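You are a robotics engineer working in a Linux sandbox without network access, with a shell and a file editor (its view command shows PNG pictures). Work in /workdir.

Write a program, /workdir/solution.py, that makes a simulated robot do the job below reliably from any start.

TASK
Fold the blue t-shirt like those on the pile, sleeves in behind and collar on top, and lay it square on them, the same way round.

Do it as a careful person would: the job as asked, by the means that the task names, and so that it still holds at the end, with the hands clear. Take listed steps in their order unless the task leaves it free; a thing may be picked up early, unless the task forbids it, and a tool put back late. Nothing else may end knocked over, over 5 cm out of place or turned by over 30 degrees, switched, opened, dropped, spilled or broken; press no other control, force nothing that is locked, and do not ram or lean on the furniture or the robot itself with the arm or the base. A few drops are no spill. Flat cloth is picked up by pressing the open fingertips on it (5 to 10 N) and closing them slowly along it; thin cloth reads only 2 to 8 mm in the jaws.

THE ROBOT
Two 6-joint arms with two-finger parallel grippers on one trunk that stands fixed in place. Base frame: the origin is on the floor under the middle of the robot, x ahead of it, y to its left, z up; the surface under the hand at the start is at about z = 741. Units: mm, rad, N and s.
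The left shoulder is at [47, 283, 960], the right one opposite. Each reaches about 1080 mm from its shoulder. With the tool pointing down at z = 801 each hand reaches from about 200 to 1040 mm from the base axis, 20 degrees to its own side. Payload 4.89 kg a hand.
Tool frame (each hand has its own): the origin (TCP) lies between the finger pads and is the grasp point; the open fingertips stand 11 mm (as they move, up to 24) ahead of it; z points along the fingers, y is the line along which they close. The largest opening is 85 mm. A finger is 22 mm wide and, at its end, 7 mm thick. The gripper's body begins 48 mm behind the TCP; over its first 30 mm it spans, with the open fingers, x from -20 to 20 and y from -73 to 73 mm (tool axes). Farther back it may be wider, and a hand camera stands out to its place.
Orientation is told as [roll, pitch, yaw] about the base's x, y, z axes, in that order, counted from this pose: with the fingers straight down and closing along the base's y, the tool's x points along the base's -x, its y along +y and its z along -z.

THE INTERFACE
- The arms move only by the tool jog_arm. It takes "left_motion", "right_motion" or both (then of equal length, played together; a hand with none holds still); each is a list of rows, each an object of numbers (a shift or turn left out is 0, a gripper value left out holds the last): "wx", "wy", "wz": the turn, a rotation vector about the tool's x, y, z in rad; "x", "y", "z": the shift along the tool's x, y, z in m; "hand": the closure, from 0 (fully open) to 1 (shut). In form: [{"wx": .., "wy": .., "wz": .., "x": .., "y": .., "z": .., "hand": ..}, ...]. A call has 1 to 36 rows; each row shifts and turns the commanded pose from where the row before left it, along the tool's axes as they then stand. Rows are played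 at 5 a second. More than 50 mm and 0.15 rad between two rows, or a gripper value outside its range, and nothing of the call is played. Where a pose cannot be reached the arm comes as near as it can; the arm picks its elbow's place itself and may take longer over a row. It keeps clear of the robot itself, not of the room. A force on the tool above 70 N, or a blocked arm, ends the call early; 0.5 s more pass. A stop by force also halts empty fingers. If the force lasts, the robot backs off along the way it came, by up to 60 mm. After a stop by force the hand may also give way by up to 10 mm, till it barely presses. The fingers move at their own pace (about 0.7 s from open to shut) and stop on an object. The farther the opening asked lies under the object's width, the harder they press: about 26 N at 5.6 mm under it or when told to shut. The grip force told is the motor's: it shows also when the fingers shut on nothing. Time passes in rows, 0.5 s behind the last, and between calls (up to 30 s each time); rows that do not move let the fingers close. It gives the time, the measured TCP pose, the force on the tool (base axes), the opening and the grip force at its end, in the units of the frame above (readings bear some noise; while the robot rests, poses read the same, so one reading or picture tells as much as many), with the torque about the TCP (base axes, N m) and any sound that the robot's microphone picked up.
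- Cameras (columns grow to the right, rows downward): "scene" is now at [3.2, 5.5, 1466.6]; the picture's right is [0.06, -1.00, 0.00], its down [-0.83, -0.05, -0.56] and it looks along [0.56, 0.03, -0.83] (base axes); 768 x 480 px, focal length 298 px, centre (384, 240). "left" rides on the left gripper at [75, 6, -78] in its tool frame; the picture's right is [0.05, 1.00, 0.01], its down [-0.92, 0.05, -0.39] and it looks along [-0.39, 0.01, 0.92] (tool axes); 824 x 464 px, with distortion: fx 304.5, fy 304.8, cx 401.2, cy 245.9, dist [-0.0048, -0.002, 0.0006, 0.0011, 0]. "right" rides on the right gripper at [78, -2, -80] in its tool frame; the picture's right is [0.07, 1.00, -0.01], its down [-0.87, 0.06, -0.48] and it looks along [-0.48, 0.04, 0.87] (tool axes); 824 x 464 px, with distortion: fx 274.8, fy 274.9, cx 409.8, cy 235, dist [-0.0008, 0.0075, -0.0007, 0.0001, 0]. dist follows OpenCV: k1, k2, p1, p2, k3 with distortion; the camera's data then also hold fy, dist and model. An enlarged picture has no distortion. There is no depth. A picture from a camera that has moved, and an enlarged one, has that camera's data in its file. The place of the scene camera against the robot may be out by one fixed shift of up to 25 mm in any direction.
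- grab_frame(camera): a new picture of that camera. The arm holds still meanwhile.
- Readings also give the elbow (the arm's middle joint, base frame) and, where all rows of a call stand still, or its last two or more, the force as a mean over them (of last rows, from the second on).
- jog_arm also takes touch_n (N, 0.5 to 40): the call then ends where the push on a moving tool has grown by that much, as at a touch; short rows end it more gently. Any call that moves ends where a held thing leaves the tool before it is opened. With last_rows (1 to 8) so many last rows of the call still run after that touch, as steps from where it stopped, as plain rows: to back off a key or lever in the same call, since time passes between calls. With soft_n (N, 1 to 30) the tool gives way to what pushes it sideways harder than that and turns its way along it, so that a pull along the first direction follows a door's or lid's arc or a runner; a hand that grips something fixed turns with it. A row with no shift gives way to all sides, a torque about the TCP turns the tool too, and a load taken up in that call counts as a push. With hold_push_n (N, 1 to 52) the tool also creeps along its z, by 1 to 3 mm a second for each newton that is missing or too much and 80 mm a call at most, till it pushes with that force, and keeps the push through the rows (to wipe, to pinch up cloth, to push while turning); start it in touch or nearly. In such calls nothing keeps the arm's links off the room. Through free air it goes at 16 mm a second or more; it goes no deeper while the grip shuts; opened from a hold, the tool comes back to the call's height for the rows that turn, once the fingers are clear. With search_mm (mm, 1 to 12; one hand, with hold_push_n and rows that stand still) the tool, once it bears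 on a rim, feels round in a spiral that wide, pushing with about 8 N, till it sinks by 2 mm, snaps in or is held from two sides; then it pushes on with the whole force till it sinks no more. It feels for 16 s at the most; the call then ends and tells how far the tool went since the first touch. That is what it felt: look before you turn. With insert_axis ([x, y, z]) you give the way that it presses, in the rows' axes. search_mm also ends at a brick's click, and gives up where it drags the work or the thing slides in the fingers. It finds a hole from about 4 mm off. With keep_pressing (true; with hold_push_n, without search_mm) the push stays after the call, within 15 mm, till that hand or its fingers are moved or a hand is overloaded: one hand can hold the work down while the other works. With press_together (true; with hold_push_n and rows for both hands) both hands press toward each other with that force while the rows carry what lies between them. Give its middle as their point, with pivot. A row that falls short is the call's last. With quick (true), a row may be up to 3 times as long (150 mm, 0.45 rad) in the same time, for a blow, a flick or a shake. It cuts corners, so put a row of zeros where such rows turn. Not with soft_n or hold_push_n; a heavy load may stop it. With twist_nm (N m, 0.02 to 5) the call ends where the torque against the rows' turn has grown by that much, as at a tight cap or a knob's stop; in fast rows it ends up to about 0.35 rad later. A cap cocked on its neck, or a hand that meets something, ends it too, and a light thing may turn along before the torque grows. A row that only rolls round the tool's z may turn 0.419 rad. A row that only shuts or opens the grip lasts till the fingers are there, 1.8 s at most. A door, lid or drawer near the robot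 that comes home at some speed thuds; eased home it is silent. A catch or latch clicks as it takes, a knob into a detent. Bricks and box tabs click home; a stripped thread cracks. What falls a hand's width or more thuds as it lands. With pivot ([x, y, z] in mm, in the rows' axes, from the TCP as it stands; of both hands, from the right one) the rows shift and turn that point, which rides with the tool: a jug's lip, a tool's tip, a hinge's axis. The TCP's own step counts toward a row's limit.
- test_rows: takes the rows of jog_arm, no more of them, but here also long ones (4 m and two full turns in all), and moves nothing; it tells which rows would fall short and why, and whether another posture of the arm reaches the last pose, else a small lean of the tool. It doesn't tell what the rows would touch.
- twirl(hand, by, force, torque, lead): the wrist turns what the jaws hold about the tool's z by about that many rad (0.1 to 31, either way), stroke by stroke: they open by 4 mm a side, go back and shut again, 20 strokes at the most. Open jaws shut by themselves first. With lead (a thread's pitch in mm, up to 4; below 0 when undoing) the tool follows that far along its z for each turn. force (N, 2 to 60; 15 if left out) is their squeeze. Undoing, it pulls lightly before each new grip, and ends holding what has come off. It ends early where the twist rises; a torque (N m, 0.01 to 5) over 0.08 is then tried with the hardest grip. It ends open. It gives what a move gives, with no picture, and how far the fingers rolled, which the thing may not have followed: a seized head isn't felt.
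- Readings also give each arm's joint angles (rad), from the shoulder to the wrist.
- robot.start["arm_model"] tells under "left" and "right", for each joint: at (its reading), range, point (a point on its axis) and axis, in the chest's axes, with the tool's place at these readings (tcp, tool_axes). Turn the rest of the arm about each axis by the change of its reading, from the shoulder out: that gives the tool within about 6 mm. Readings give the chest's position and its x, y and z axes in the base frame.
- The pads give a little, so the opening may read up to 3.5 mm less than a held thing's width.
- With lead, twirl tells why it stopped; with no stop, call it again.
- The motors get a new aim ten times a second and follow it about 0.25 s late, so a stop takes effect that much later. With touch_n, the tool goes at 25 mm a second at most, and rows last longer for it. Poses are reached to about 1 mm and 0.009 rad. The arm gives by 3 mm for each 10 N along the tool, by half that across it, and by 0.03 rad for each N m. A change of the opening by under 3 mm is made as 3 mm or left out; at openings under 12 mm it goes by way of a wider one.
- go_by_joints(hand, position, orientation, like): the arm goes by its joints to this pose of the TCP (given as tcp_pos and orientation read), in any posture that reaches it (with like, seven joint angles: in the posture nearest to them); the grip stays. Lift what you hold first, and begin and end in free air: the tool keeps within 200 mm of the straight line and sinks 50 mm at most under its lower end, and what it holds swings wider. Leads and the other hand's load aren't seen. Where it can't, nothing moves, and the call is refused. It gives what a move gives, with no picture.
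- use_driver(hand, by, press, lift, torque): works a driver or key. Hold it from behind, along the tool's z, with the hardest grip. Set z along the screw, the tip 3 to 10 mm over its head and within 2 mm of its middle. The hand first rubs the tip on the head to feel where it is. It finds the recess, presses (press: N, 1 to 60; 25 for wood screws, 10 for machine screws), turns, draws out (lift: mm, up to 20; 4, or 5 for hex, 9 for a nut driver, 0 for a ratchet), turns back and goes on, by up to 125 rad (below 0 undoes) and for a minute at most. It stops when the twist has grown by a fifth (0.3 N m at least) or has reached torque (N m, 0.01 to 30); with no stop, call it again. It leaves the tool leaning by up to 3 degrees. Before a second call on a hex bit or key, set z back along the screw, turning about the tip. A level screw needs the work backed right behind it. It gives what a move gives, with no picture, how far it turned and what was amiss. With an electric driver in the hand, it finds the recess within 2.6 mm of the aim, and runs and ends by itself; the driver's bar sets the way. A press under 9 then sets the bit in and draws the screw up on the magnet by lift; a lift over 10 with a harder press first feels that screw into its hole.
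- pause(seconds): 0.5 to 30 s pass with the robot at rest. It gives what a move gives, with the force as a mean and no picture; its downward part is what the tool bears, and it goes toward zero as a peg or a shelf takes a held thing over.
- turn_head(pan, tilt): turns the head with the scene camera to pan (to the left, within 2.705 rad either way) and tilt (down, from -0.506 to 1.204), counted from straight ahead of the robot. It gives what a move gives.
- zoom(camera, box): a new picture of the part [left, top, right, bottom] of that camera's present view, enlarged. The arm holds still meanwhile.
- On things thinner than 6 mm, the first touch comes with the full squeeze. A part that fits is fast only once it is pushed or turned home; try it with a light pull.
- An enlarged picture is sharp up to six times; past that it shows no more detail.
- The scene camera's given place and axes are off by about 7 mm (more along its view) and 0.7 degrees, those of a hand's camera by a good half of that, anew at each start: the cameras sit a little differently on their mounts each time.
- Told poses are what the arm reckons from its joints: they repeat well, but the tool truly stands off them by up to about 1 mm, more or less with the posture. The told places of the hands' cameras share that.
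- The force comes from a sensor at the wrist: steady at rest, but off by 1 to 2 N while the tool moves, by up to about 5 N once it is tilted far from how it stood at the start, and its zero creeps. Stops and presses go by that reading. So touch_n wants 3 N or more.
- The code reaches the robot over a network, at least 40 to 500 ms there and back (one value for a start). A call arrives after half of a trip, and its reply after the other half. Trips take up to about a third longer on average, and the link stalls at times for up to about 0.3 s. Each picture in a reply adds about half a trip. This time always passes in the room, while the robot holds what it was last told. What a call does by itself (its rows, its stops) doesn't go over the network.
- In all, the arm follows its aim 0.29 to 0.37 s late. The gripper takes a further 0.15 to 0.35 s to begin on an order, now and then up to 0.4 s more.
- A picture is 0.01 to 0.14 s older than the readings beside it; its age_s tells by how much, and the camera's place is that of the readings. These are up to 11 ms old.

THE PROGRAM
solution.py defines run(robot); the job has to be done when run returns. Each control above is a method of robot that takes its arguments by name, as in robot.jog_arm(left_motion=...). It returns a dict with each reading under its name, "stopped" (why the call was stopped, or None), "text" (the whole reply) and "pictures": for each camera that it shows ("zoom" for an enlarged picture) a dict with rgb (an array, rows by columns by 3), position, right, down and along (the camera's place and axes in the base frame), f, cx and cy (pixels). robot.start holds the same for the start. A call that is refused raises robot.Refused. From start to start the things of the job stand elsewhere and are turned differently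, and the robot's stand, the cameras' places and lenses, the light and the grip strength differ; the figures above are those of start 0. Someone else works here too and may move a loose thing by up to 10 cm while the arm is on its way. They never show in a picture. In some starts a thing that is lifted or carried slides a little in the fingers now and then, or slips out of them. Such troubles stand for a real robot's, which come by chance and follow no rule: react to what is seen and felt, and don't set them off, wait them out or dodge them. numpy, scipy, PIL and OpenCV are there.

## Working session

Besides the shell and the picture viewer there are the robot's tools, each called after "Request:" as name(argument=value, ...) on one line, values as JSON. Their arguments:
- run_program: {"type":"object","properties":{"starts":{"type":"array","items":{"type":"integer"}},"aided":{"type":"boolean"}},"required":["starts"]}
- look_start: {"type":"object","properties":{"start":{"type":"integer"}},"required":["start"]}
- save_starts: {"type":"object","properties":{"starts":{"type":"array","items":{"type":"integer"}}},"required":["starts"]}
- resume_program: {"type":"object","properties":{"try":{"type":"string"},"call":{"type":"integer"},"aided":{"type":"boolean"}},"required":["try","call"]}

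Start 0 reads:
time: 0.0
left_tcp_pos: [504.9, 244.3, 1036.7]
left_orientation: [0.0, 0.0, 0.0]
left_contact_force: [0.0, 0.0, 0.0]
left_moment: [0.0, 0.0, 0.0]
left_finger_gap: 85.2
left_finger_force: 0.0
left_joint angles: [0.093, -0.042, 0.0, 1.887, 1.845, 1.571, 0.093]
left_elbow: [40.9, 414.9, 1385.0]
right_tcp_pos: [603.0, -249.3, 1043.0]
right_orientation: [0.0, 0.0, 0.0]
right_contact_force: [0.0, 0.0, 0.0]
right_moment: [0.0, 0.0, 0.0]
right_finger_gap: 85.2
right_finger_force: 0.1
right_joint angles: [0.068, 0.173, 0.0, 1.639, 1.812, 1.571, 0.068]
right_elbow: [132.1, -408.0, 1378.9]
chest position: [-0.1, -0.0, 960.1]
chest axes: [[1.0, -0.0003, 0.0], [0.0003, 1.0, 0.0], [0.0, 0.0, 1.0]]
head pan, tilt: [0.061, 0.981]
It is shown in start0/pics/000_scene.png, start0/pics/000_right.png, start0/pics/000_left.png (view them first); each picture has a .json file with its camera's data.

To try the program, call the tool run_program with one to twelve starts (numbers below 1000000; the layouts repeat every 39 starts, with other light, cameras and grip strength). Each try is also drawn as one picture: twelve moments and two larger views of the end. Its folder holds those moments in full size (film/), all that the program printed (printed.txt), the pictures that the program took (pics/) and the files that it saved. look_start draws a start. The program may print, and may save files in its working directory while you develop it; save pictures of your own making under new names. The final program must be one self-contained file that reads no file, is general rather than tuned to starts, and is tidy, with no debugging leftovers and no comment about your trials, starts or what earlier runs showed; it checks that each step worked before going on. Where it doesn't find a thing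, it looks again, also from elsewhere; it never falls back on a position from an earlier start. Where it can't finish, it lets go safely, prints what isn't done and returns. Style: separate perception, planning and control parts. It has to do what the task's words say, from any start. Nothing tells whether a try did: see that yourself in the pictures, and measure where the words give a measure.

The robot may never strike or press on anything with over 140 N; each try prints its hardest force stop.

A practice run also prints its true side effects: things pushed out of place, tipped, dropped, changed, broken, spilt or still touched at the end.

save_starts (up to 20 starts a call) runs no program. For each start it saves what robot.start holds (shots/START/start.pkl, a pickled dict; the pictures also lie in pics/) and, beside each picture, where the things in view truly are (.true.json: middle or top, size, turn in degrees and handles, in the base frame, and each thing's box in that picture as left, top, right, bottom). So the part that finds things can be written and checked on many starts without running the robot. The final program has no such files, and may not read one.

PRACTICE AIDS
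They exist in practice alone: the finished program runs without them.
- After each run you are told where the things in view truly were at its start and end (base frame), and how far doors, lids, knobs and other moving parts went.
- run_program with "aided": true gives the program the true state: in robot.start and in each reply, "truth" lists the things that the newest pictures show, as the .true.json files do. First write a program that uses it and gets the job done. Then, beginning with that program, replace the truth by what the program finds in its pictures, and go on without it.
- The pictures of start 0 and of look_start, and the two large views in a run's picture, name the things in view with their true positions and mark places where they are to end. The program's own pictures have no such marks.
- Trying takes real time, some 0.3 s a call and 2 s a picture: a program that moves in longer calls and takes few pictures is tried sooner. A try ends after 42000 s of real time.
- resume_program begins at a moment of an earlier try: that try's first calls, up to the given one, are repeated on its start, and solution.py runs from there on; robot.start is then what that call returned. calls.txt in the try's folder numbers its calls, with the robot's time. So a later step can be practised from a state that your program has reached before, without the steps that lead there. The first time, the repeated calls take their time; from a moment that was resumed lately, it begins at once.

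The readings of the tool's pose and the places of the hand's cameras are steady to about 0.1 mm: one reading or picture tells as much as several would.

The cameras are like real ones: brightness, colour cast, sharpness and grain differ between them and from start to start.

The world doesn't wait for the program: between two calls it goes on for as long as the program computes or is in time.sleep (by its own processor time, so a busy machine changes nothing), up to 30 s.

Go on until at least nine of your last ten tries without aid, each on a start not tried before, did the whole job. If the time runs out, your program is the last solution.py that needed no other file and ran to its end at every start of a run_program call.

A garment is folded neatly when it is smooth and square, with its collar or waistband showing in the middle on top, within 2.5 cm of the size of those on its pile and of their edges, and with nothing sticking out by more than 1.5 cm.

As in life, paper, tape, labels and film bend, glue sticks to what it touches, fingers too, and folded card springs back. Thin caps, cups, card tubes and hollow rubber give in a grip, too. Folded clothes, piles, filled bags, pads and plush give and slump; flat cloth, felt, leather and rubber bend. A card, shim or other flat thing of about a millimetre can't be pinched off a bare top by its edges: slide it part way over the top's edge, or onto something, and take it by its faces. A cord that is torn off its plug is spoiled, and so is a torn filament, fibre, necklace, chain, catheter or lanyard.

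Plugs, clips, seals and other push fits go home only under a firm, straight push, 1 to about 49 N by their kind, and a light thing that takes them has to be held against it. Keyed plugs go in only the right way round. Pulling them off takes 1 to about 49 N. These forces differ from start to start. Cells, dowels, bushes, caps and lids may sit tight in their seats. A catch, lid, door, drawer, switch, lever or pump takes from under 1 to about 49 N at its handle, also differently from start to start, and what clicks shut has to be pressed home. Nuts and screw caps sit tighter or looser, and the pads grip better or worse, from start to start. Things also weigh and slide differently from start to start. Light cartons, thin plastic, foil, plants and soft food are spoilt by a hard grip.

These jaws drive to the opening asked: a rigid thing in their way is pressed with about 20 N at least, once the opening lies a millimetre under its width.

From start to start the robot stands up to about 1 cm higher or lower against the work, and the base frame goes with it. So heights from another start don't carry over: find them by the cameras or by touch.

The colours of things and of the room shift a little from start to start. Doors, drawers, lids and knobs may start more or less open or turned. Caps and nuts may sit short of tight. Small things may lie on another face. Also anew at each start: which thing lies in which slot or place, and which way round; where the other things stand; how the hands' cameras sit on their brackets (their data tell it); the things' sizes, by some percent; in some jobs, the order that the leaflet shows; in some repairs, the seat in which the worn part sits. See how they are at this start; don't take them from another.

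```bash
cd /workdir; ls -laR . | head -50; cat start0/pics/*.json; nproc; free -g; python3 -c "import cv2, numpy, scipy; print(cv2.__version__, numpy.__version__, scipy.__version__)"; pip list 2>/dev/null
```

```text
.:
total 16
drwxr-xr-x  4 agent agent 4096 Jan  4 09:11 .
drwxr-xr-x 22 root  root  4096 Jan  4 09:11 ..
drwxr-xr-x  2 agent agent 4096 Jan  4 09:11 pics
drwxr-xr-x  3 agent agent 4096 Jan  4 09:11 start0

./pics:
total 8
drwxr-xr-x 2 agent agent 4096 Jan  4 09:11 .
drwxr-xr-x 4 agent agent 4096 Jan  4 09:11 ..

./start0:
total 12
drwxr-xr-x 3 agent agent 4096 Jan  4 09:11 .
drwxr-xr-x 4 agent agent 4096 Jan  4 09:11 ..
drwxr-xr-x 2 agent agent 4096 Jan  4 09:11 pics

./start0/pics:
total 1376
drwxr-xr-x 2 agent agent   4096 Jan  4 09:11 .
drwxr-xr-x 3 agent agent   4096 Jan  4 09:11 ..
-rw-r--r-- 1 agent agent    274 Jan  1  1970 000_left.json
-rw-r--r-- 1 agent agent 429711 Jan  1  1970 000_left.png
-rw-r--r-- 1 agent agent    276 Jan  1  1970 000_right.json
-rw-r--r-- 1 agent agent 525719 Jan  1  1970 000_right.png
-rw-r--r-- 1 agent agent    191 Jan  1  1970 000_scene.json
-rw-r--r-- 1 agent agent 429254 Jan  1  1970 000_scene.png
{"position": [429.2, 251.3, 1115.4], "right": [-0.0446, 0.9989, -0.0089], "down": [0.9209, 0.0446, 0.3873], "along": [0.3873, 0.0091, -0.922], "f": 304.5, "cx": 401.2, "cy": 245.9, "fy": 304.8, "dist": [-0.0048, -0.002, 0.0006, 0.0011, 0], "model": "radial", "age_s": 0.047}{"position": [525.2, -250.3, 1123.0], "right": [-0.0675, 0.9977, 0.0069], "down": [0.8737, 0.0558, 0.4833], "along": [0.4818, 0.0386, -0.8755], "f": 274.8, "cx": 409.8, "cy": 235.0, "fy": 274.9, "dist": [-0.0008, 0.0075, -0.0007, 0.0001, 0], "model": "radial", "age_s": 0.053}{"position": [3.2, 5.5, 1466.6], "right": [0.0612, -0.9981, 0.0], "down": [-0.8293,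 -0.0508, -0.5565], "along": [0.5555, 0.034, -0.8308], "f": 297.7, "cx": 384.0, "cy": 240.0, "age_s": 0.052}2
               total        used        free      shared  buff/cache   available
Mem:               3           0           3           0           0           3
Swap:              0           0           0
4.12.0 2.3.5 1.16.1
```

View /workdir/start0/pics/000_scene.png

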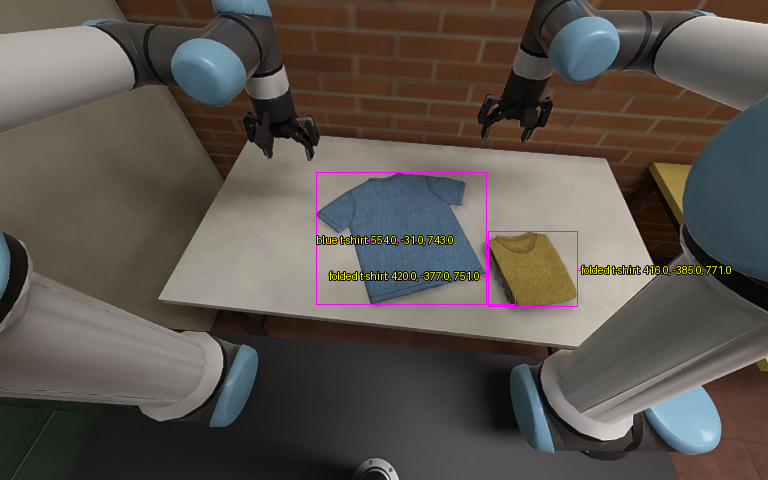

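View /workdir/start0/pics/000_left.png

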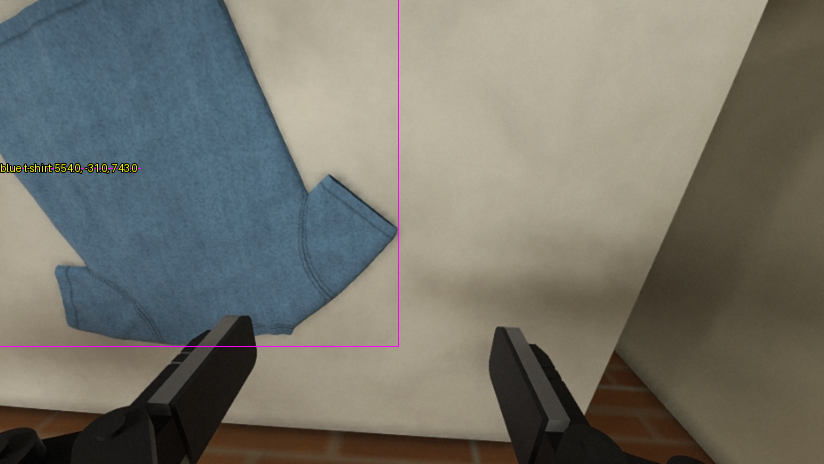

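View /workdir/start0/pics/000_right.png

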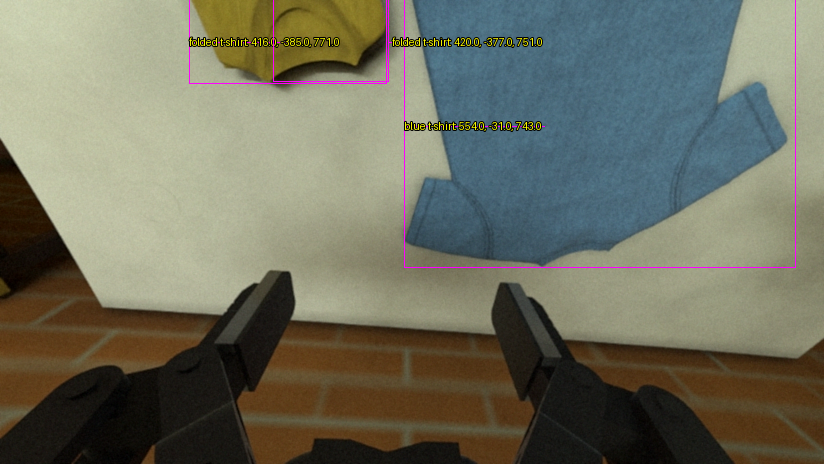

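Request:
save_starts(starts=[0,1,2,3,4,5,6,7,8,9,10,11,12,13,14,15,16,17,18,19])

```text
shots/0: start.pkl, pics/000_scene.true.json, pics/000_right.true.json, pics/000_left.true.json
shots/1: start.pkl, pics/000_scene.true.json, pics/000_right.true.json, pics/000_left.true.json
shots/2: start.pkl, pics/000_scene.true.json, pics/000_right.true.json, pics/000_left.true.json
shots/3: start.pkl, pics/000_scene.true.json, pics/000_right.true.json, pics/000_left.true.json
shots/4: start.pkl, pics/000_scene.true.json, pics/000_right.true.json, pics/000_left.true.json
shots/5: start.pkl, pics/000_scene.true.json, pics/000_right.true.json, pics/000_left.true.json
shots/6: start.pkl, pics/000_scene.true.json, pics/000_right.true.json, pics/000_left.true.json
shots/7: start.pkl, pics/000_scene.true.json, pics/000_right.true.json, pics/000_left.true.json
shots/8: start.pkl, pics/000_scene.true.json, pics/000_right.true.json, pics/000_left.true.json
shots/9: start.pkl, pics/000_scene.true.json, pics/000_right.true.json, pics/000_left.true.json
shots/10: start.pkl, pics/000_scene.true.json, pics/000_right.true.json, pics/000_left.true.json
shots/11: start.pkl, pics/000_scene.true.json, pics/000_right.true.json, pics/000_left.true.json
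shots/12: start.pkl, pics/000_scene.true.json, pics/000_right.true.json, pics/000_left.true.json
shots/13: start.pkl, pics/000_scene.true.json, pics/000_right.true.json, pics/000_left.true.json
shots/14: start.pkl, pics/000_scene.true.json, pics/000_right.true.json, pics/000_left.true.json
shots/15: start.pkl, pics/000_scene.true.json, pics/000_right.true.json, pics/000_left.true.json
shots/16: start.pkl, pics/000_scene.true.json, pics/000_right.true.json, pics/000_left.true.json
shots/17: start.pkl, pics/000_scene.true.json, pics/000_right.true.json, pics/000_left.true.json
shots/18: start.pkl, pics/000_scene.true.json, pics/000_right.true.json, pics/000_left.true.json
shots/19: start.pkl, pics/000_scene.true.json, pics/000_right.true.json, pics/000_left.true.json
```

Request:
look_start(start=1)

```text
time: 0.0
left_tcp_pos: [524.6, 198.7, 1083.6]
left_orientation: [-0.002, 0.0, 0.0]
left_contact_force: [0.0, 0.0, 0.0]
left_moment: [0.0, 0.0, 0.0]
left_finger_gap: 85.2
left_finger_force: 0.1
left_joint angles: [0.182, 0.023, 0.0, 1.7, 1.723, 1.569, 0.182]
left_elbow: [68.1, 411.2, 1385.1]
right_tcp_pos: [662.3, -416.3, 1065.3]
right_orientation: [0.0, 0.0, 0.0]
right_contact_force: [0.0, 0.0, 0.0]
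right_moment: [0.0, 0.0, 0.0]
right_finger_gap: 85.2
right_finger_force: 0.1
right_joint angles: [-0.218, 0.239, 0.0, 1.499, 1.738, 1.571, -0.218]
right_elbow: [159.9, -435.0, 1373.0]
chest position: [0.1, -0.0, 960.0]
chest axes: [[1.0, 0.0, 0.0], [0.0, 1.0, 0.0], [0.0, 0.0, 1.0]]
head pan, tilt: [0.005, 1.002]
pictures: runs/002_start1/pics/000_scene.png, runs/002_start1/pics/000_right.png, runs/002_start1/pics/000_left.png
```

```bash
cd /workdir; for i in 0 1 2; do cat shots/$i/pics/000_scene.true.json; echo; done; python3 -c "
import pickle
d=pickle.load(open('shots/0/start.pkl','rb'))
for k,v in d.items():
    if k!='pictures': print(k, v)
for k,v in d['pictures'].items():
    print(k,{a:(b if a!='rgb' else b.shape) for a,b in v.items()})
import cv2,numpy as np
for s in (0,1):
  ims=[cv2.imread(f'shots/{i}/pics/000_scene.png')[80:400,100:700] for i in range(s*10,s*10+10)]
  ims+= [ims[0]*0]*2
  cv2.imwrite(f'pics/m{s}.png',np.vstack([np.hstack(ims[r*3:r*3+3]) for r in range(4)]))
"
```

```text
{"time_s": 0.0, "things": [{"name": "blue t-shirt", "centre": [554.0, -31.0, 743.0], "corners": [[279.0, 45.0, 743.0], [394.0, -268.0, 743.0], [749.0, -229.0, 744.0], [574.0, 245.0, 744.0]], "top_z": 749.0, "own_corners": [[394.0, -268.0, 743.0], [279.0, 45.0, 743.0], [574.0, 245.0, 744.0], [749.0, -229.0, 744.0]], "lies_open": 1.0, "neck": [744.0, 39.0, 742.0], "box": [316, 172, 486, 304]}, {"name": "folded t-shirt", "centre": [416.0, -385.0, 771.0], "corners": [[288.0, -344.0, 771.0], [320.0, -481.0, 771.0], [524.0, -456.0, 777.0], [482.0, -273.0, 761.0]], "top_z": 782.0, "box": [488, 231, 577, 306]}, {"name": "folded t-shirt", "centre": [420.0, -377.0, 751.0], "corners": [[299.0, -333.0, 754.0], [324.0, -465.0, 753.0], [520.0, -451.0, 757.0], [487.0, -273.0, 758.0]], "top_z":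 761.0, "box": [486, 243, 515, 304]}]}
{"time_s": 0.0, "things": [{"name": "blue t-shirt", "centre": [513.0, -63.0, 752.0], "corners": [[266.0, 80.0, 752.0], [298.0, -252.0, 751.0], [651.0, -303.0, 752.0], [603.0, 199.0, 752.0]], "top_z": 759.0, "own_corners": [[298.0, -252.0, 751.0], [266.0, 80.0, 752.0], [603.0, 199.0, 752.0], [651.0, -303.0, 752.0]], "lies_open": 1.0, "neck": [715.0, -44.0, 751.0], "box": [317, 174, 473, 302]}, {"name": "folded t-shirt", "centre": [501.0, -539.0, 779.0], "corners": [[367.0, -536.0, 780.0], [524.0, -666.0, 785.0], [626.0, -510.0, 787.0], [443.0, -419.0, 780.0]], "top_z": 790.0, "box": [521, 193, 596, 264]}, {"name": "folded t-shirt", "centre": [509.0, -537.0, 759.0], "corners": [[376.0, -528.0, 761.0], [526.0, -664.0, 766.0], [635.0, -514.0, 767.0], [458.0, -415.0, 763.0]], "top_z": 770.0, "box": [516, 195, 572, 264]}]}
{"time_s": 0.0, "things": [{"name": "blue t-shirt", "centre": [643.0, 46.0, 752.0], "corners": [[398.0, -100.0, 751.0], [735.0, -215.0, 751.0], [780.0, 287.0, 752.0], [427.0, 231.0, 751.0]], "top_z": 758.0, "own_corners": [[398.0, -100.0, 751.0], [427.0, 231.0, 751.0], [780.0, 287.0, 752.0], [735.0, -215.0, 751.0]], "lies_open": 1.0, "neck": [845.0, 28.0, 751.0], "box": [247, 168, 420, 298]}, {"name": "folded t-shirt", "centre": [556.0, -375.0, 779.0], "corners": [[433.0, -316.0, 779.0], [525.0, -501.0, 785.0], [683.0, -400.0, 769.0], [551.0, -240.0, 780.0]], "top_z": 790.0, "box": [440, 189, 537, 264]}, {"name": "folded t-shirt", "centre": [565.0, -376.0, 759.0], "corners": [[449.0, -316.0, 761.0], [529.0, -495.0, 766.0], [685.0, -405.0, 767.0], [566.0, -247.0, 763.0]], "top_z": 770.0}]}
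stopped None
text time: 0.0
left_tcp_pos: [504.9, 244.3, 1036.7]
left_orientation: [0.0, 0.0, 0.0]
left_contact_force: [0.0, 0.0, 0.0]
left_moment: [0.0, 0.0, 0.0]
left_finger_gap: 85.2
left_finger_force: 0.0
left_joint angles: [0.093, -0.042, 0.0, 1.887, 1.845, 1.571, 0.093]
left_elbow: [40.9, 414.9, 1385.0]
right_tcp_pos: [603.0, -249.3, 1043.0]
right_orientation: [0.0, 0.0, 0.0]
right_contact_force: [0.0, 0.0, 0.0]
right_moment: [0.0, 0.0, 0.0]
right_finger_gap: 85.2
right_finger_force: 0.1
right_joint angles: [0.068, 0.173, 0.0, 1.639, 1.812, 1.571, 0.068]
right_elbow: [132.1, -408.0, 1378.9]
chest position: [-0.1, -0.0, 960.1]
chest axes: [[1.0, -0.0003, 0.0], [0.0003, 1.0, 0.0], [0.0, 0.0, 1.0]]
head pan, tilt: [0.061, 0.981]
time 0.0
left_tcp_pos [504.9, 244.3, 1036.7]
left_orientation [0.0, 0.0, 0.0]
left_contact_force [0.0, 0.0, 0.0]
left_moment [0.0, 0.0, 0.0]
left_finger_gap 85.2
left_finger_force 0.0
left_joint angles [0.093, -0.042, 0.0, 1.887, 1.845, 1.571, 0.093]
left_elbow [40.9, 414.9, 1385.0]
right_tcp_pos [603.0, -249.3, 1043.0]
right_orientation [0.0, 0.0, 0.0]
right_contact_force [0.0, 0.0, 0.0]
right_moment [0.0, 0.0, 0.0]
right_finger_gap 85.2
right_finger_force 0.1
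right_joint angles [0.068, 0.173, 0.0, 1.639, 1.812, 1.571, 0.068]
right_elbow [132.1, -408.0, 1378.9]
chest position [-0.1, -0.0, 960.1]
chest axes [[1.0, -0.0003, 0.0], [0.0003, 1.0, 0.0], [0.0, 0.0, 1.0]]
head pan, tilt [0.061, 0.981]
arm_model {'left': {'at': [0.0925, -0.04259, 0.0, 1.88757, 1.84499, 1.57027, 0.09268], 'range': [[-2.96706, 2.96706], [-1.65806, 1.95477], [0.0, 0.0], [0.03491, 2.86234], [-1.15192, 4.76475], [-2.96706, 2.96706], [-3.05433, 3.05433]], 'point': [[60.0, 420.0, 0.0], [47.3, 282.6, 0.0], [47.3, 282.6, 0.0], [41.3, 414.7, 424.6], [417.1, 379.8, 318.5], [405.3, 253.4, 318.5], [504.9, 244.1, 218.5]], 'axis': [[0.0, 0.0, -1.0], [0.0924, 0.9957, 0.0], [0.0, 0.0, 0.0], [0.0924, 0.9957, 0.0], [-0.0924, -0.9957, 0.0], [0.9957, -0.0924, 0.0001], [0.0, 0.0005, 1.0]], 'slides': [False, False, False, False, False, False, False], 'tcp': [504.9, 244.0, 76.5], 'tool_axes': [[-1.0, -0.0002, 0.0], [-0.0002, 1.0, -0.0005], [0.0, -0.0005, -1.0]]}, 'right': {'at': [0.06737, 0.17261, 0.0, 1.63939, 1.81148, 1.57115, 0.06737], 'range': [[-2.96706, 2.96706], [-1.65806, 1.95477], [0.0, 0.0], [0.03491, 2.86234], [-1.15192, 4.76475], [-2.96706, 2.96706], [-3.05433, 3.05433]], 'point': [[60.0, -420.0, 0.0], [50.7, -282.3, 0.0], [50.7, -282.3, 0.0], [132.4, -408.1, 418.7], [512.2, -382.5, 325.1], [503.6, -255.8, 325.1], [603.3, -249.1, 225.0]], 'axis': [[0.0, 0.0, 1.0], [-0.0673, 0.9977, 0.0], [0.0, 0.0, 0.0], [-0.0673, 0.9977, 0.0], [0.0673, -0.9977, 0.0], [-0.9977, -0.0673, 0.0005], [-0.0005, -0.0003, -1.0]], 'slides': [False, False, False, False, False, False, False], 'tcp': [603.3, -249.1, 83.0], 'tool_axes': [[-1.0, 0.0001, 0.0005], [0.0001, 1.0, -0.0003], [-0.0005, -0.0003, -1.0]]}}
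scene {'position': array([   3.2,    5.5, 1466.6]), 'right': array([ 0.0612, -0.9981,  0.    ]), 'down': array([-0.8293, -0.0508, -0.5565]), 'along': array([ 0.5555,  0.034 , -0.8308]), 'f': 297.7, 'cx': 384.0, 'cy': 240.0, 'age_s': 0.052, 'rgb': (480, 768, 3)}
right {'position': array([ 525.2, -250.3, 1123. ]), 'right': array([-0.0675,  0.9977,  0.0069]), 'down': array([0.8737, 0.0558, 0.4833]), 'along': array([ 0.4818,  0.0386, -0.8755]), 'f': 274.8, 'cx': 409.8, 'cy': 235.0, 'fy': 274.9, 'dist': array([-0.0008,  0.0075, -0.0007,  0.0001,  0.    ]), 'model': 'radial', 'age_s': 0.053, 'rgb': (464, 824, 3)}
left {'position': array([ 429.2,  251.3, 1115.4]), 'right': array([-0.0446,  0.9989, -0.0089]), 'down': array([0.9209, 0.0446, 0.3873]), 'along': array([ 0.3873,  0.0091, -0.922 ]), 'f': 304.5, 'cx': 401.2, 'cy': 245.9, 'fy': 304.8, 'dist': array([-0.0048, -0.002 ,  0.0006,  0.0011,  0.    ]), 'model': 'radial', 'age_s': 0.047, 'rgb': (464, 824, 3)}
```

View /workdir/pics/m0.png

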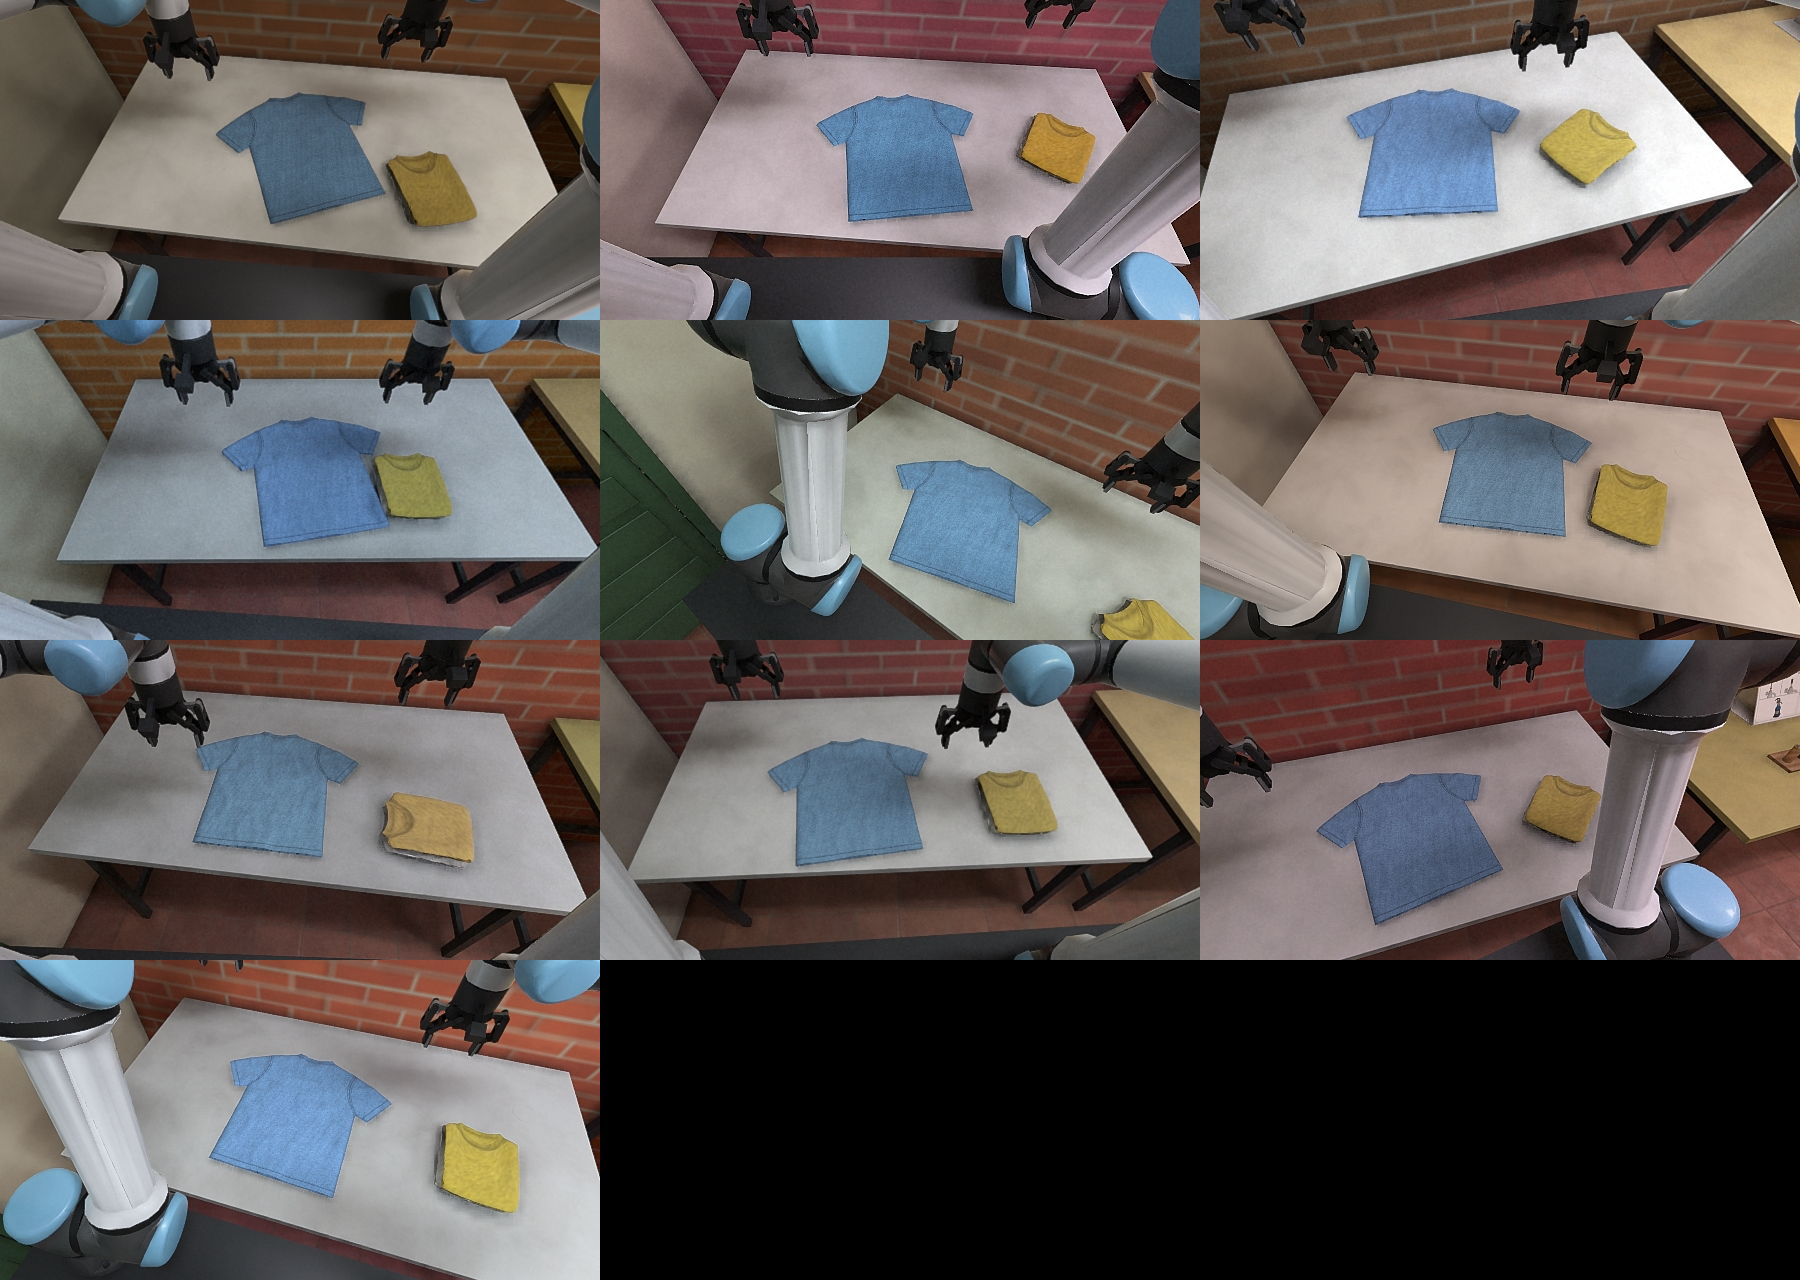

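View /workdir/pics/m1.png

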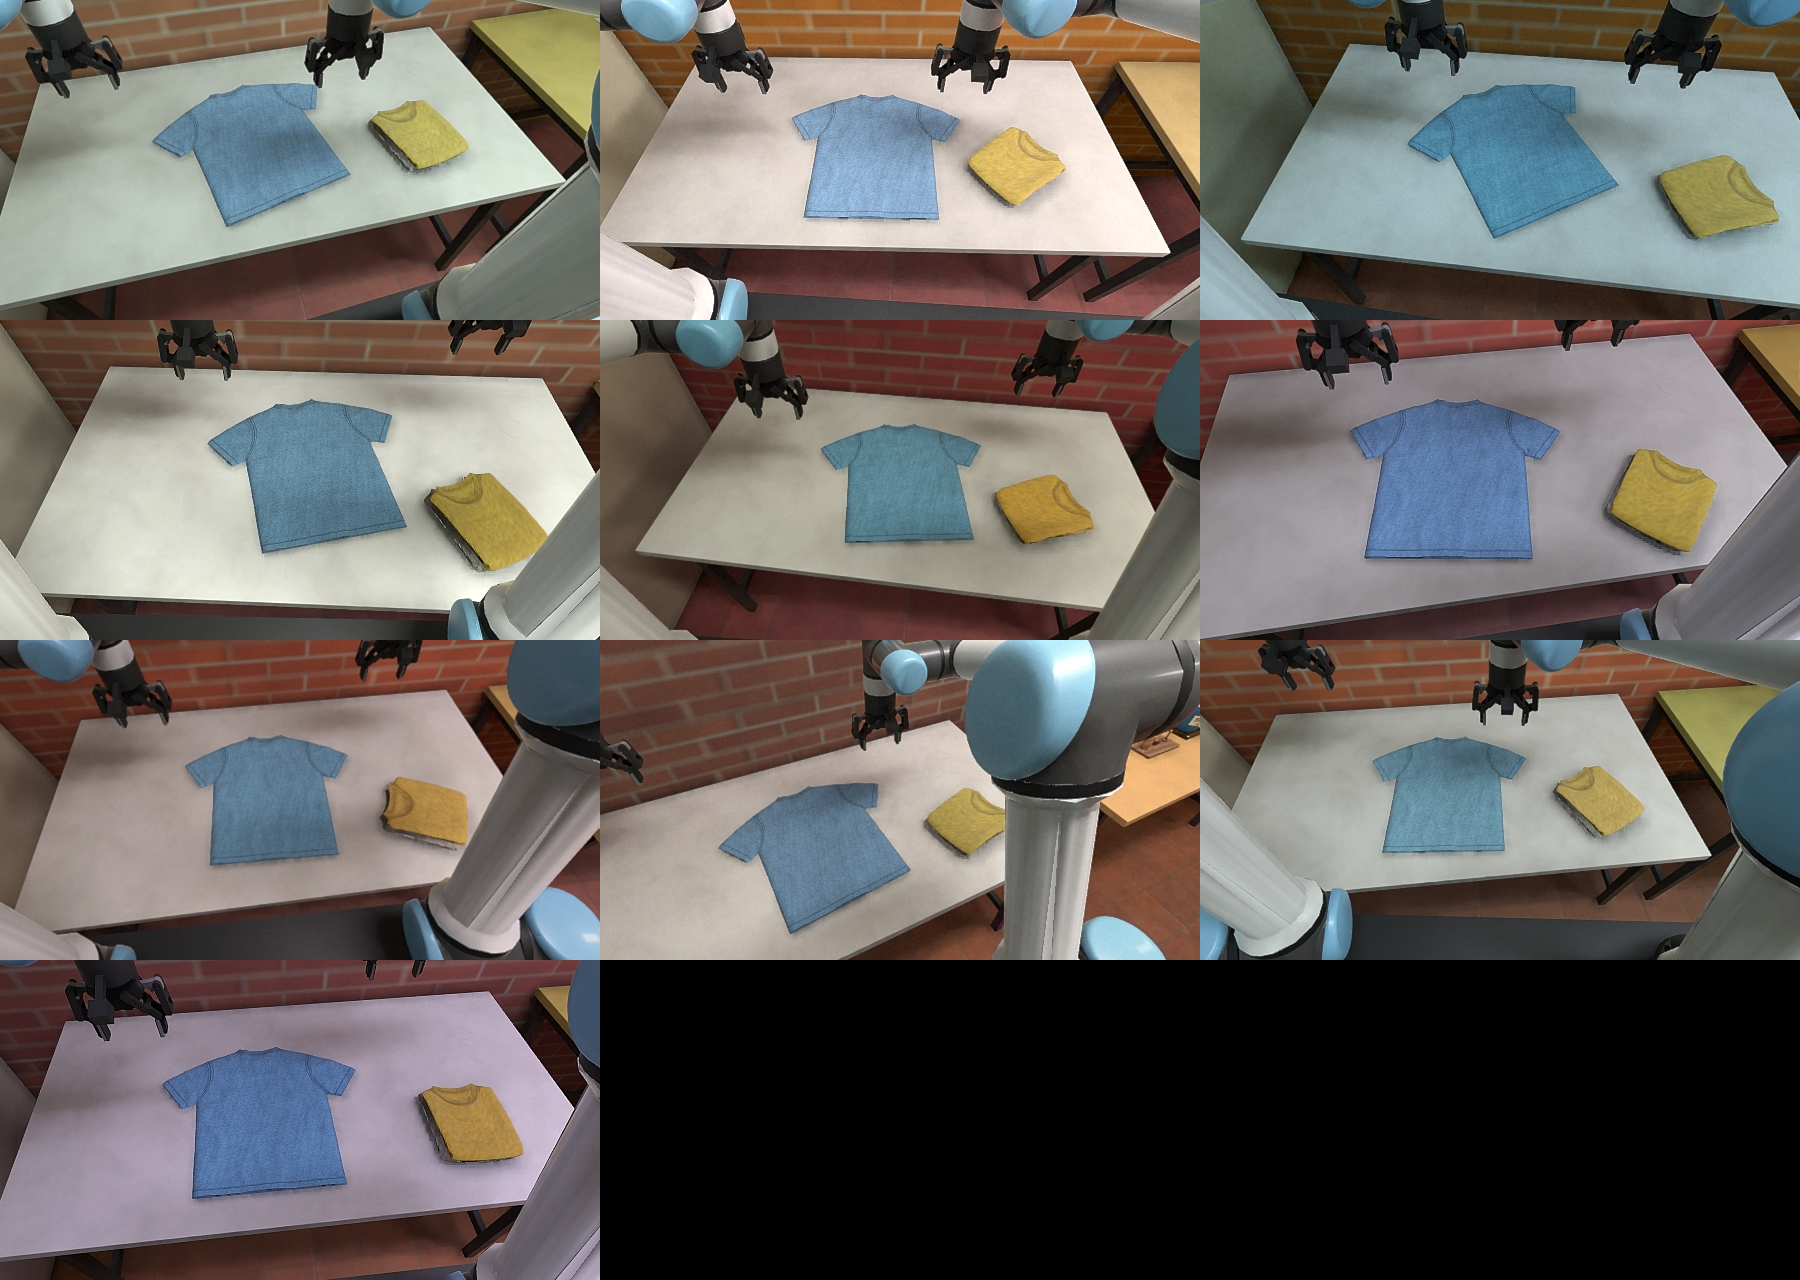

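```bash
cd /workdir; python3 -c "
import json,pickle,numpy as np
for i in range(20):
    t=json.load(open(f'shots/{i}/pics/000_scene.true.json'))['things']
    d=pickle.load(open(f'shots/{i}/start.pkl','rb'))
    s=[x for x in t if x['name'].startswith('blue')][0]
    oc=np.array(s['own_corners']); n=np.array(s['neck']); hm=(oc[0]+oc[1])/2
    u=n-hm
    print(i,'shirt',s['centre'],'hemmid',hm[:2],'ang %.0f'%np.degrees(np.arctan2(u[1],u[0])),'L %.0f W %.0f span %.0f'%(np.linalg.norm(u),np.linalg.norm(oc[0]-oc[1]),np.linalg.norm(oc[2]-oc[3])),d['head pan, tilt'], d['left_tcp_pos'],d['right_tcp_pos'])
    for p in t:
        if p is s: continue
        c=np.array(p['corners'])
        print('     ',p['name'],p['centre'],p['top_z'],np.round(np.linalg.norm((c-np.roll(c,1,0))[:,:2],axis=1)))
"
```

```text
0 shirt [554.0, -31.0, 743.0] hemmid [ 336.5 -111.5] ang 20 L 434 W 333 span 505 [0.061, 0.981] [504.9, 244.3, 1036.7] [603.0, -249.3, 1043.0]
      folded t-shirt [416.0, -385.0, 771.0] 782.0 [207. 141. 206. 188.]
      folded t-shirt [420.0, -377.0, 751.0] 761.0 [197. 134. 196. 181.]
1 shirt [513.0, -63.0, 752.0] hemmid [282. -86.] ang 6 L 435 W 334 span 504 [0.005, 1.002] [524.6, 198.7, 1083.6] [662.3, -416.3, 1065.3]
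      folded t-shirt [501.0, -539.0, 779.0] 790.0 [140. 204. 186. 204.]
      folded t-shirt [509.0, -537.0, 759.0] 770.0 [140. 202. 185. 203.]
2 shirt [643.0, 46.0, 752.0] hemmid [412.5  65.5] ang -5 L 434 W 332 span 504 [-0.129, 0.922] [689.8, 329.5, 1062.6] [569.9, -219.3, 1043.4]
      folded t-shirt [556.0, -375.0, 779.0] 790.0 [140. 207. 188. 207.]
      folded t-shirt [565.0, -376.0, 759.0] 770.0 [136. 196. 180. 198.]
3 shirt [597.0, -29.0, 742.0] hemmid [374.  -79.5] ang 13 L 431 W 332 span 502 [0.058, 0.939] [521.4, 206.2, 1049.9] [612.3, -238.4, 1000.7]
      folded t-shirt [543.0, -314.0, 769.0] 780.0 [201. 138. 201. 185.]
      folded t-shirt [548.0, -308.0, 749.0] 760.0 [139. 203. 185. 204.]
4 shirt [541.0, 160.0, 738.0] hemmid [321.  90.] ang 17 L 434 W 333 span 502 [0.649, 0.873] [654.9, 392.1, 1042.4] [614.2, -144.9, 988.8]
      folded t-shirt [452.0, -364.0, 766.0] 776.0 [204. 139. 204. 187.]
      folded t-shirt [450.0, -356.0, 746.0] 756.0 [203. 140. 203. 185.]
5 shirt [605.0, 47.0, 743.0] hemmid [373.5  30. ] ang 4 L 435 W 333 span 505 [0.202, 0.941] [550.6, 415.7, 1057.3] [550.4, -105.5, 1071.0]
      folded t-shirt [514.0, -296.0, 771.0] 782.0 [141. 207. 187. 206.]
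      folded t-shirt [521.0, -291.0, 751.0] 761.0 [135. 196. 181. 197.]
6 shirt [655.0, 67.0, 739.0] hemmid [424.  89.] ang -5 L 435 W 334 span 504 [0.044, 0.901] [507.4, 238.4, 1026.2] [604.7, -269.9, 1065.8]
      folded t-shirt [496.0, -348.0, 767.0] 777.0 [204. 140. 204. 186.]
      folded t-shirt [491.0, -341.0, 747.0] 757.0 [202. 139. 202. 185.]
7 shirt [608.0, 49.0, 740.0] hemmid [377.  28.] ang 5 L 435 W 333 span 505 [-0.047, 0.946] [672.1, 252.5, 1038.4] [512.9, -225.1, 1003.5]
      folded t-shirt [521.0, -420.0, 767.0] 778.0 [204. 140. 203. 186.]
      folded t-shirt [527.0, -414.0, 748.0] 758.0 [139. 203. 185. 202.]
8 shirt [574.0, -53.0, 743.0] hemmid [342.5 -62. ] ang 2 L 435 W 332 span 504 [-0.403, 0.864] [511.7, 227.4, 1075.1] [690.5, -404.0, 1061.2]
      folded t-shirt [460.0, -479.0, 771.0] 781.0 [139. 203. 186. 204.]
      folded t-shirt [468.0, -480.0, 751.0] 761.0 [139. 203. 185. 203.]
9 shirt [539.0, 126.0, 751.0] hemmid [308.  138.5] ang -3 L 434 W 333 span 505 [0.286, 0.97] [691.0, 372.9, 1064.2] [579.5, -184.0, 1034.4]
      folded t-shirt [484.0, -365.0, 779.0] 789.0 [140. 203. 186. 204.]
      folded t-shirt [490.0, -360.0, 759.0] 769.0 [140. 203. 185. 203.]
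10 shirt [675.0, -115.0, 740.0] hemmid [ 447.5 -158.5] ang 11 L 434 W 333 span 505 [-0.258, 0.908] [626.1, 197.2, 1025.9] [524.2, -281.2, 1020.0]
      folded t-shirt [548.0, -540.0, 768.0] 778.0 [204. 140. 203. 186.]
      folded t-shirt [553.0, -533.0, 748.0] 758.0 [203. 139. 202. 185.]
11 shirt [594.0, 64.0, 752.0] hemmid [363.   54.5] ang 2 L 434 W 333 span 504 [0.065, 0.927] [531.5, 338.9, 1011.5] [544.4, -135.5, 1025.2]
      folded t-shirt [537.0, -325.0, 780.0] 791.0 [140. 206. 187. 207.]
      folded t-shirt [546.0, -325.0, 760.0] 770.0 [135. 196. 180. 197.]
12 shirt [644.0, 50.0, 733.0] hemmid [450. -77.] ang 33 L 434 W 332 span 505 [0.15, 0.925] [560.9, 218.0, 1025.2] [593.4, -214.6, 1019.4]
      folded t-shirt [530.0, -430.0, 761.0] 771.0 [139. 203. 186. 204.]
      folded t-shirt [538.0, -433.0, 741.0] 751.0 [140. 203. 185. 203.]
13 shirt [573.0, -57.0, 737.0] hemmid [ 347.  -106.5] ang 12 L 434 W 332 span 504 [0.012, 0.958] [594.2, 180.4, 987.6] [668.8, -392.5, 1004.8]
      folded t-shirt [400.0, -441.0, 764.0] 775.0 [205. 139. 205. 186.]
      folded t-shirt [402.0, -433.0, 745.0] 755.0 [202. 139. 203. 185.]
14 shirt [655.0, -29.0, 743.0] hemmid [423.5 -48. ] ang 5 L 435 W 333 span 505 [0.044, 0.892] [590.6, 270.3, 1011.7] [714.5, -346.8, 1005.2]
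      folded t-shirt [530.0, -409.0, 770.0] 781.0 [139. 204. 187. 204.]
      folded t-shirt [537.0, -412.0, 750.0] 761.0 [139. 203. 185. 203.]
15 shirt [559.0, -37.0, 743.0] hemmid [330.  -3.] ang -8 L 435 W 333 span 504 [-0.136, 0.963] [549.5, 110.0, 1025.2] [594.7, -310.9, 1026.8]
      folded t-shirt [399.0, -475.0, 771.0] 781.0 [140. 204. 186. 204.]
      folded t-shirt [408.0, -474.0, 751.0] 761.0 [139. 203. 185. 203.]
16 shirt [551.0, -19.0, 732.0] hemmid [319.  -16.5] ang -1 L 434 W 333 span 504 [-0.093, 0.977] [576.9, 255.5, 996.1] [671.1, -322.2, 1009.8]
      folded t-shirt [416.0, -444.0, 760.0] 770.0 [205. 140. 204. 186.]
      folded t-shirt [413.0, -437.0, 740.0] 750.0 [203. 140. 203. 185.]
17 shirt [633.0, -53.0, 750.0] hemmid [ 405.5 -100. ] ang 12 L 435 W 333 span 504 [-0.342, 0.784] [678.6, 335.3, 1031.3] [690.6, -263.8, 991.4]
      folded t-shirt [533.0, -489.0, 777.0] 788.0 [139. 204. 186. 204.]
      folded t-shirt [541.0, -493.0, 757.0] 767.0 [139. 202. 185. 202.]
18 shirt [576.0, 121.0, 737.0] hemmid [344.5 111. ] ang 3 L 434 W 332 span 505 [0.019, 0.967] [635.8, 430.7, 1048.8] [559.2, -41.4, 1014.5]
      folded t-shirt [521.0, -335.0, 765.0] 775.0 [204. 139. 204. 186.]
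      folded t-shirt [522.0, -327.0, 745.0] 755.0 [203. 139. 202. 186.]
19 shirt [596.0, 2.0, 749.0] hemmid [364.    2.5] ang -0 L 434 W 333 span 504 [-0.108, 0.934] [520.6, 208.5, 1075.7] [664.9, -279.6, 1062.2]
      folded t-shirt [490.0, -485.0, 776.0] 787.0 [204. 139. 204. 186.]
      folded t-shirt [496.0, -478.0, 757.0] 767.0 [139. 203. 185. 203.]
```

```bash
mkdir -p /workdir/dev; cd /workdir; cat > dev/lib0.py <<'EOF'
import time, pickle
import numpy as np, cv2
from scipy.spatial.transform import Rotation as Rot
R0 = np.diag([-1., 1., -1.])
def Rz(a): return Rot.from_euler('z', a).as_matrix()
def down(yaw): return Rz(yaw) @ R0
def hand_of(gap): return float(np.clip(1 - gap / 85., 0, 1))

class Bot:
    def __init__(s, robot):
        s.r = robot; s.last = robot.start; s.n = 0; s.t0=time.time()
    def pose(s, h):
        return np.array(s.last[h + '_tcp_pos'], float), Rot.from_euler('xyz', s.last[h + '_orientation']).as_matrix() @ R0
    def rep(s, tag=''):
        l = s.last
        print('%-10s t=%.1f rt=%.0f' % (tag, l['time'], time.time()-s.t0), *['| %s %s %s F%s gap %s gf %s' % (h[0], l[h + '_tcp_pos'], l[h + '_orientation'], l[h + '_contact_force'], l[h + '_finger_gap'], l[h + '_finger_force']) for h in ('left', 'right')], l['stopped'])
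    def jog(s, tag='', **kw):
        s.last = s.r.jog_arm(**kw); s.rep(tag); return s.last
    def follow(s, paths, tag='', **kw):
        """paths: hand -> list of (p, R, hand or None)"""
        n = max(len(p) for p in paths.values())
        rows = {}
        for h, path in paths.items():
            p, R = s.pose(h); out = []
            path = list(path) + [path[-1]] * (n - len(path))
            for q, Q, g in path:
                d = R.T @ (q - p) / 1000; w = Rot.from_matrix(R.T @ Q).as_rotvec()
                row = dict(x=d[0], y=d[1], z=d[2], wx=w[0], wy=w[1], wz=w[2])
                row = {k: float(v) for k, v in row.items()}
                if g is not None: row['hand'] = float(g)
                out.append(row); p, R = q, Q
            rows[h] = out
        for i in range(0, n, 36):
            s.jog(tag, **{h + '_motion': r[i:i + 36] for h, r in rows.items()}, **kw)
            if s.last['stopped']: break
        return s.last
    def go(s, goals, step=45., turn=0.14, tag='go', **kw):
        n = 1
        for h, (q, Q, g) in goals.items():
            p, R = s.pose(h)
            n = max(n, int(np.ceil(np.linalg.norm(np.array(q) - p) / step)), int(np.ceil(Rot.from_matrix(R.T @ Q).magnitude() / turn)))
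        paths = {}
        for h, (q, Q, g) in goals.items():
            p, R = s.pose(h); w = Rot.from_matrix(R.T @ Q).as_rotvec()
            paths[h] = [(p + (np.array(q) - p) * k / n, R @ Rot.from_rotvec(w * k / n).as_matrix(), g) for k in range(1, n + 1)]
        return s.follow(paths, tag, **kw)
    def zoom_at(s, P, half, cam='scene'):
        c = s.scene
        d = np.array(P, float) - c['position']; z = d @ c['along']
        u = c['cx'] + c['f'] * (d @ c['right']) / z; v = c['cy'] + c['f'] * (d @ c['down']) / z
        r = c['f'] * half / z
        return s.r.zoom(camera=cam, box=[int(max(0,u - r*1.3)), int(max(0,v - r)), int(min(768,u + r*1.3)), int(min(480,v + r))])
def truth(rep):
    t = rep['truth']
    if isinstance(t, dict): t = t['things']
    return t
EOF
cat > dev/e1.py <<'EOF'
def run(robot):
    b = Bot(robot); b.scene = robot.start['pictures']['scene']
    print(robot.start['truth'])
    T = truth(robot.start)
    sh = [t for t in T if t['name'].startswith('blue')][0]
    pile = max([t for t in T if t['name'].startswith('folded')], key=lambda t: t['top_z'])
    z = b.zoom_at(pile['centre'], 170); print({k:(v if k!='rgb' else v.shape) for k,v in z['pictures']['zoom'].items()}); print(z['text']); print(list(z))
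    b.zoom_at(sh['centre'], 300)
    pc = np.array(pile['centre']); sc=np.array(sh['centre'])
    r = b.go({'right': (pc + [0, 0, 200], down(0), 0), 'left': (sc+[0,60,280], down(0), 0)})
    print(r['text']); print(list(r['pictures']))
    robot.grab_frame(camera='right'); robot.grab_frame(camera='left')
    r = b.go({'right': (pc + [300, 70, 50], down(2.9), 0), 'left': ([450,330,790], down(0), hand_of(40))})
    robot.grab_frame(camera='right')
    b.go({'left': ([450,330,730], down(0), hand_of(40))}, step=4, touch_n=4)
    print(b.last['text'])
    b.jog('press', left_motion=[{}]*5, hold_push_n=7)
    b.jog('close', left_motion=[{'hand':hand_of(g)} for g in np.linspace(40,0,10)], hold_push_n=7)
    print(b.last['text'])
    b.go({'left': ([450,330,800], down(0), None)})
    for g in (0.1,0.3,0.5,0.7,0.8,0.9):
        b.jog('g%.1f'%g, left_motion=[{'hand':g}])
EOF
cat dev/lib0.py dev/e1.py > solution.py
```

```text
(no output)
```

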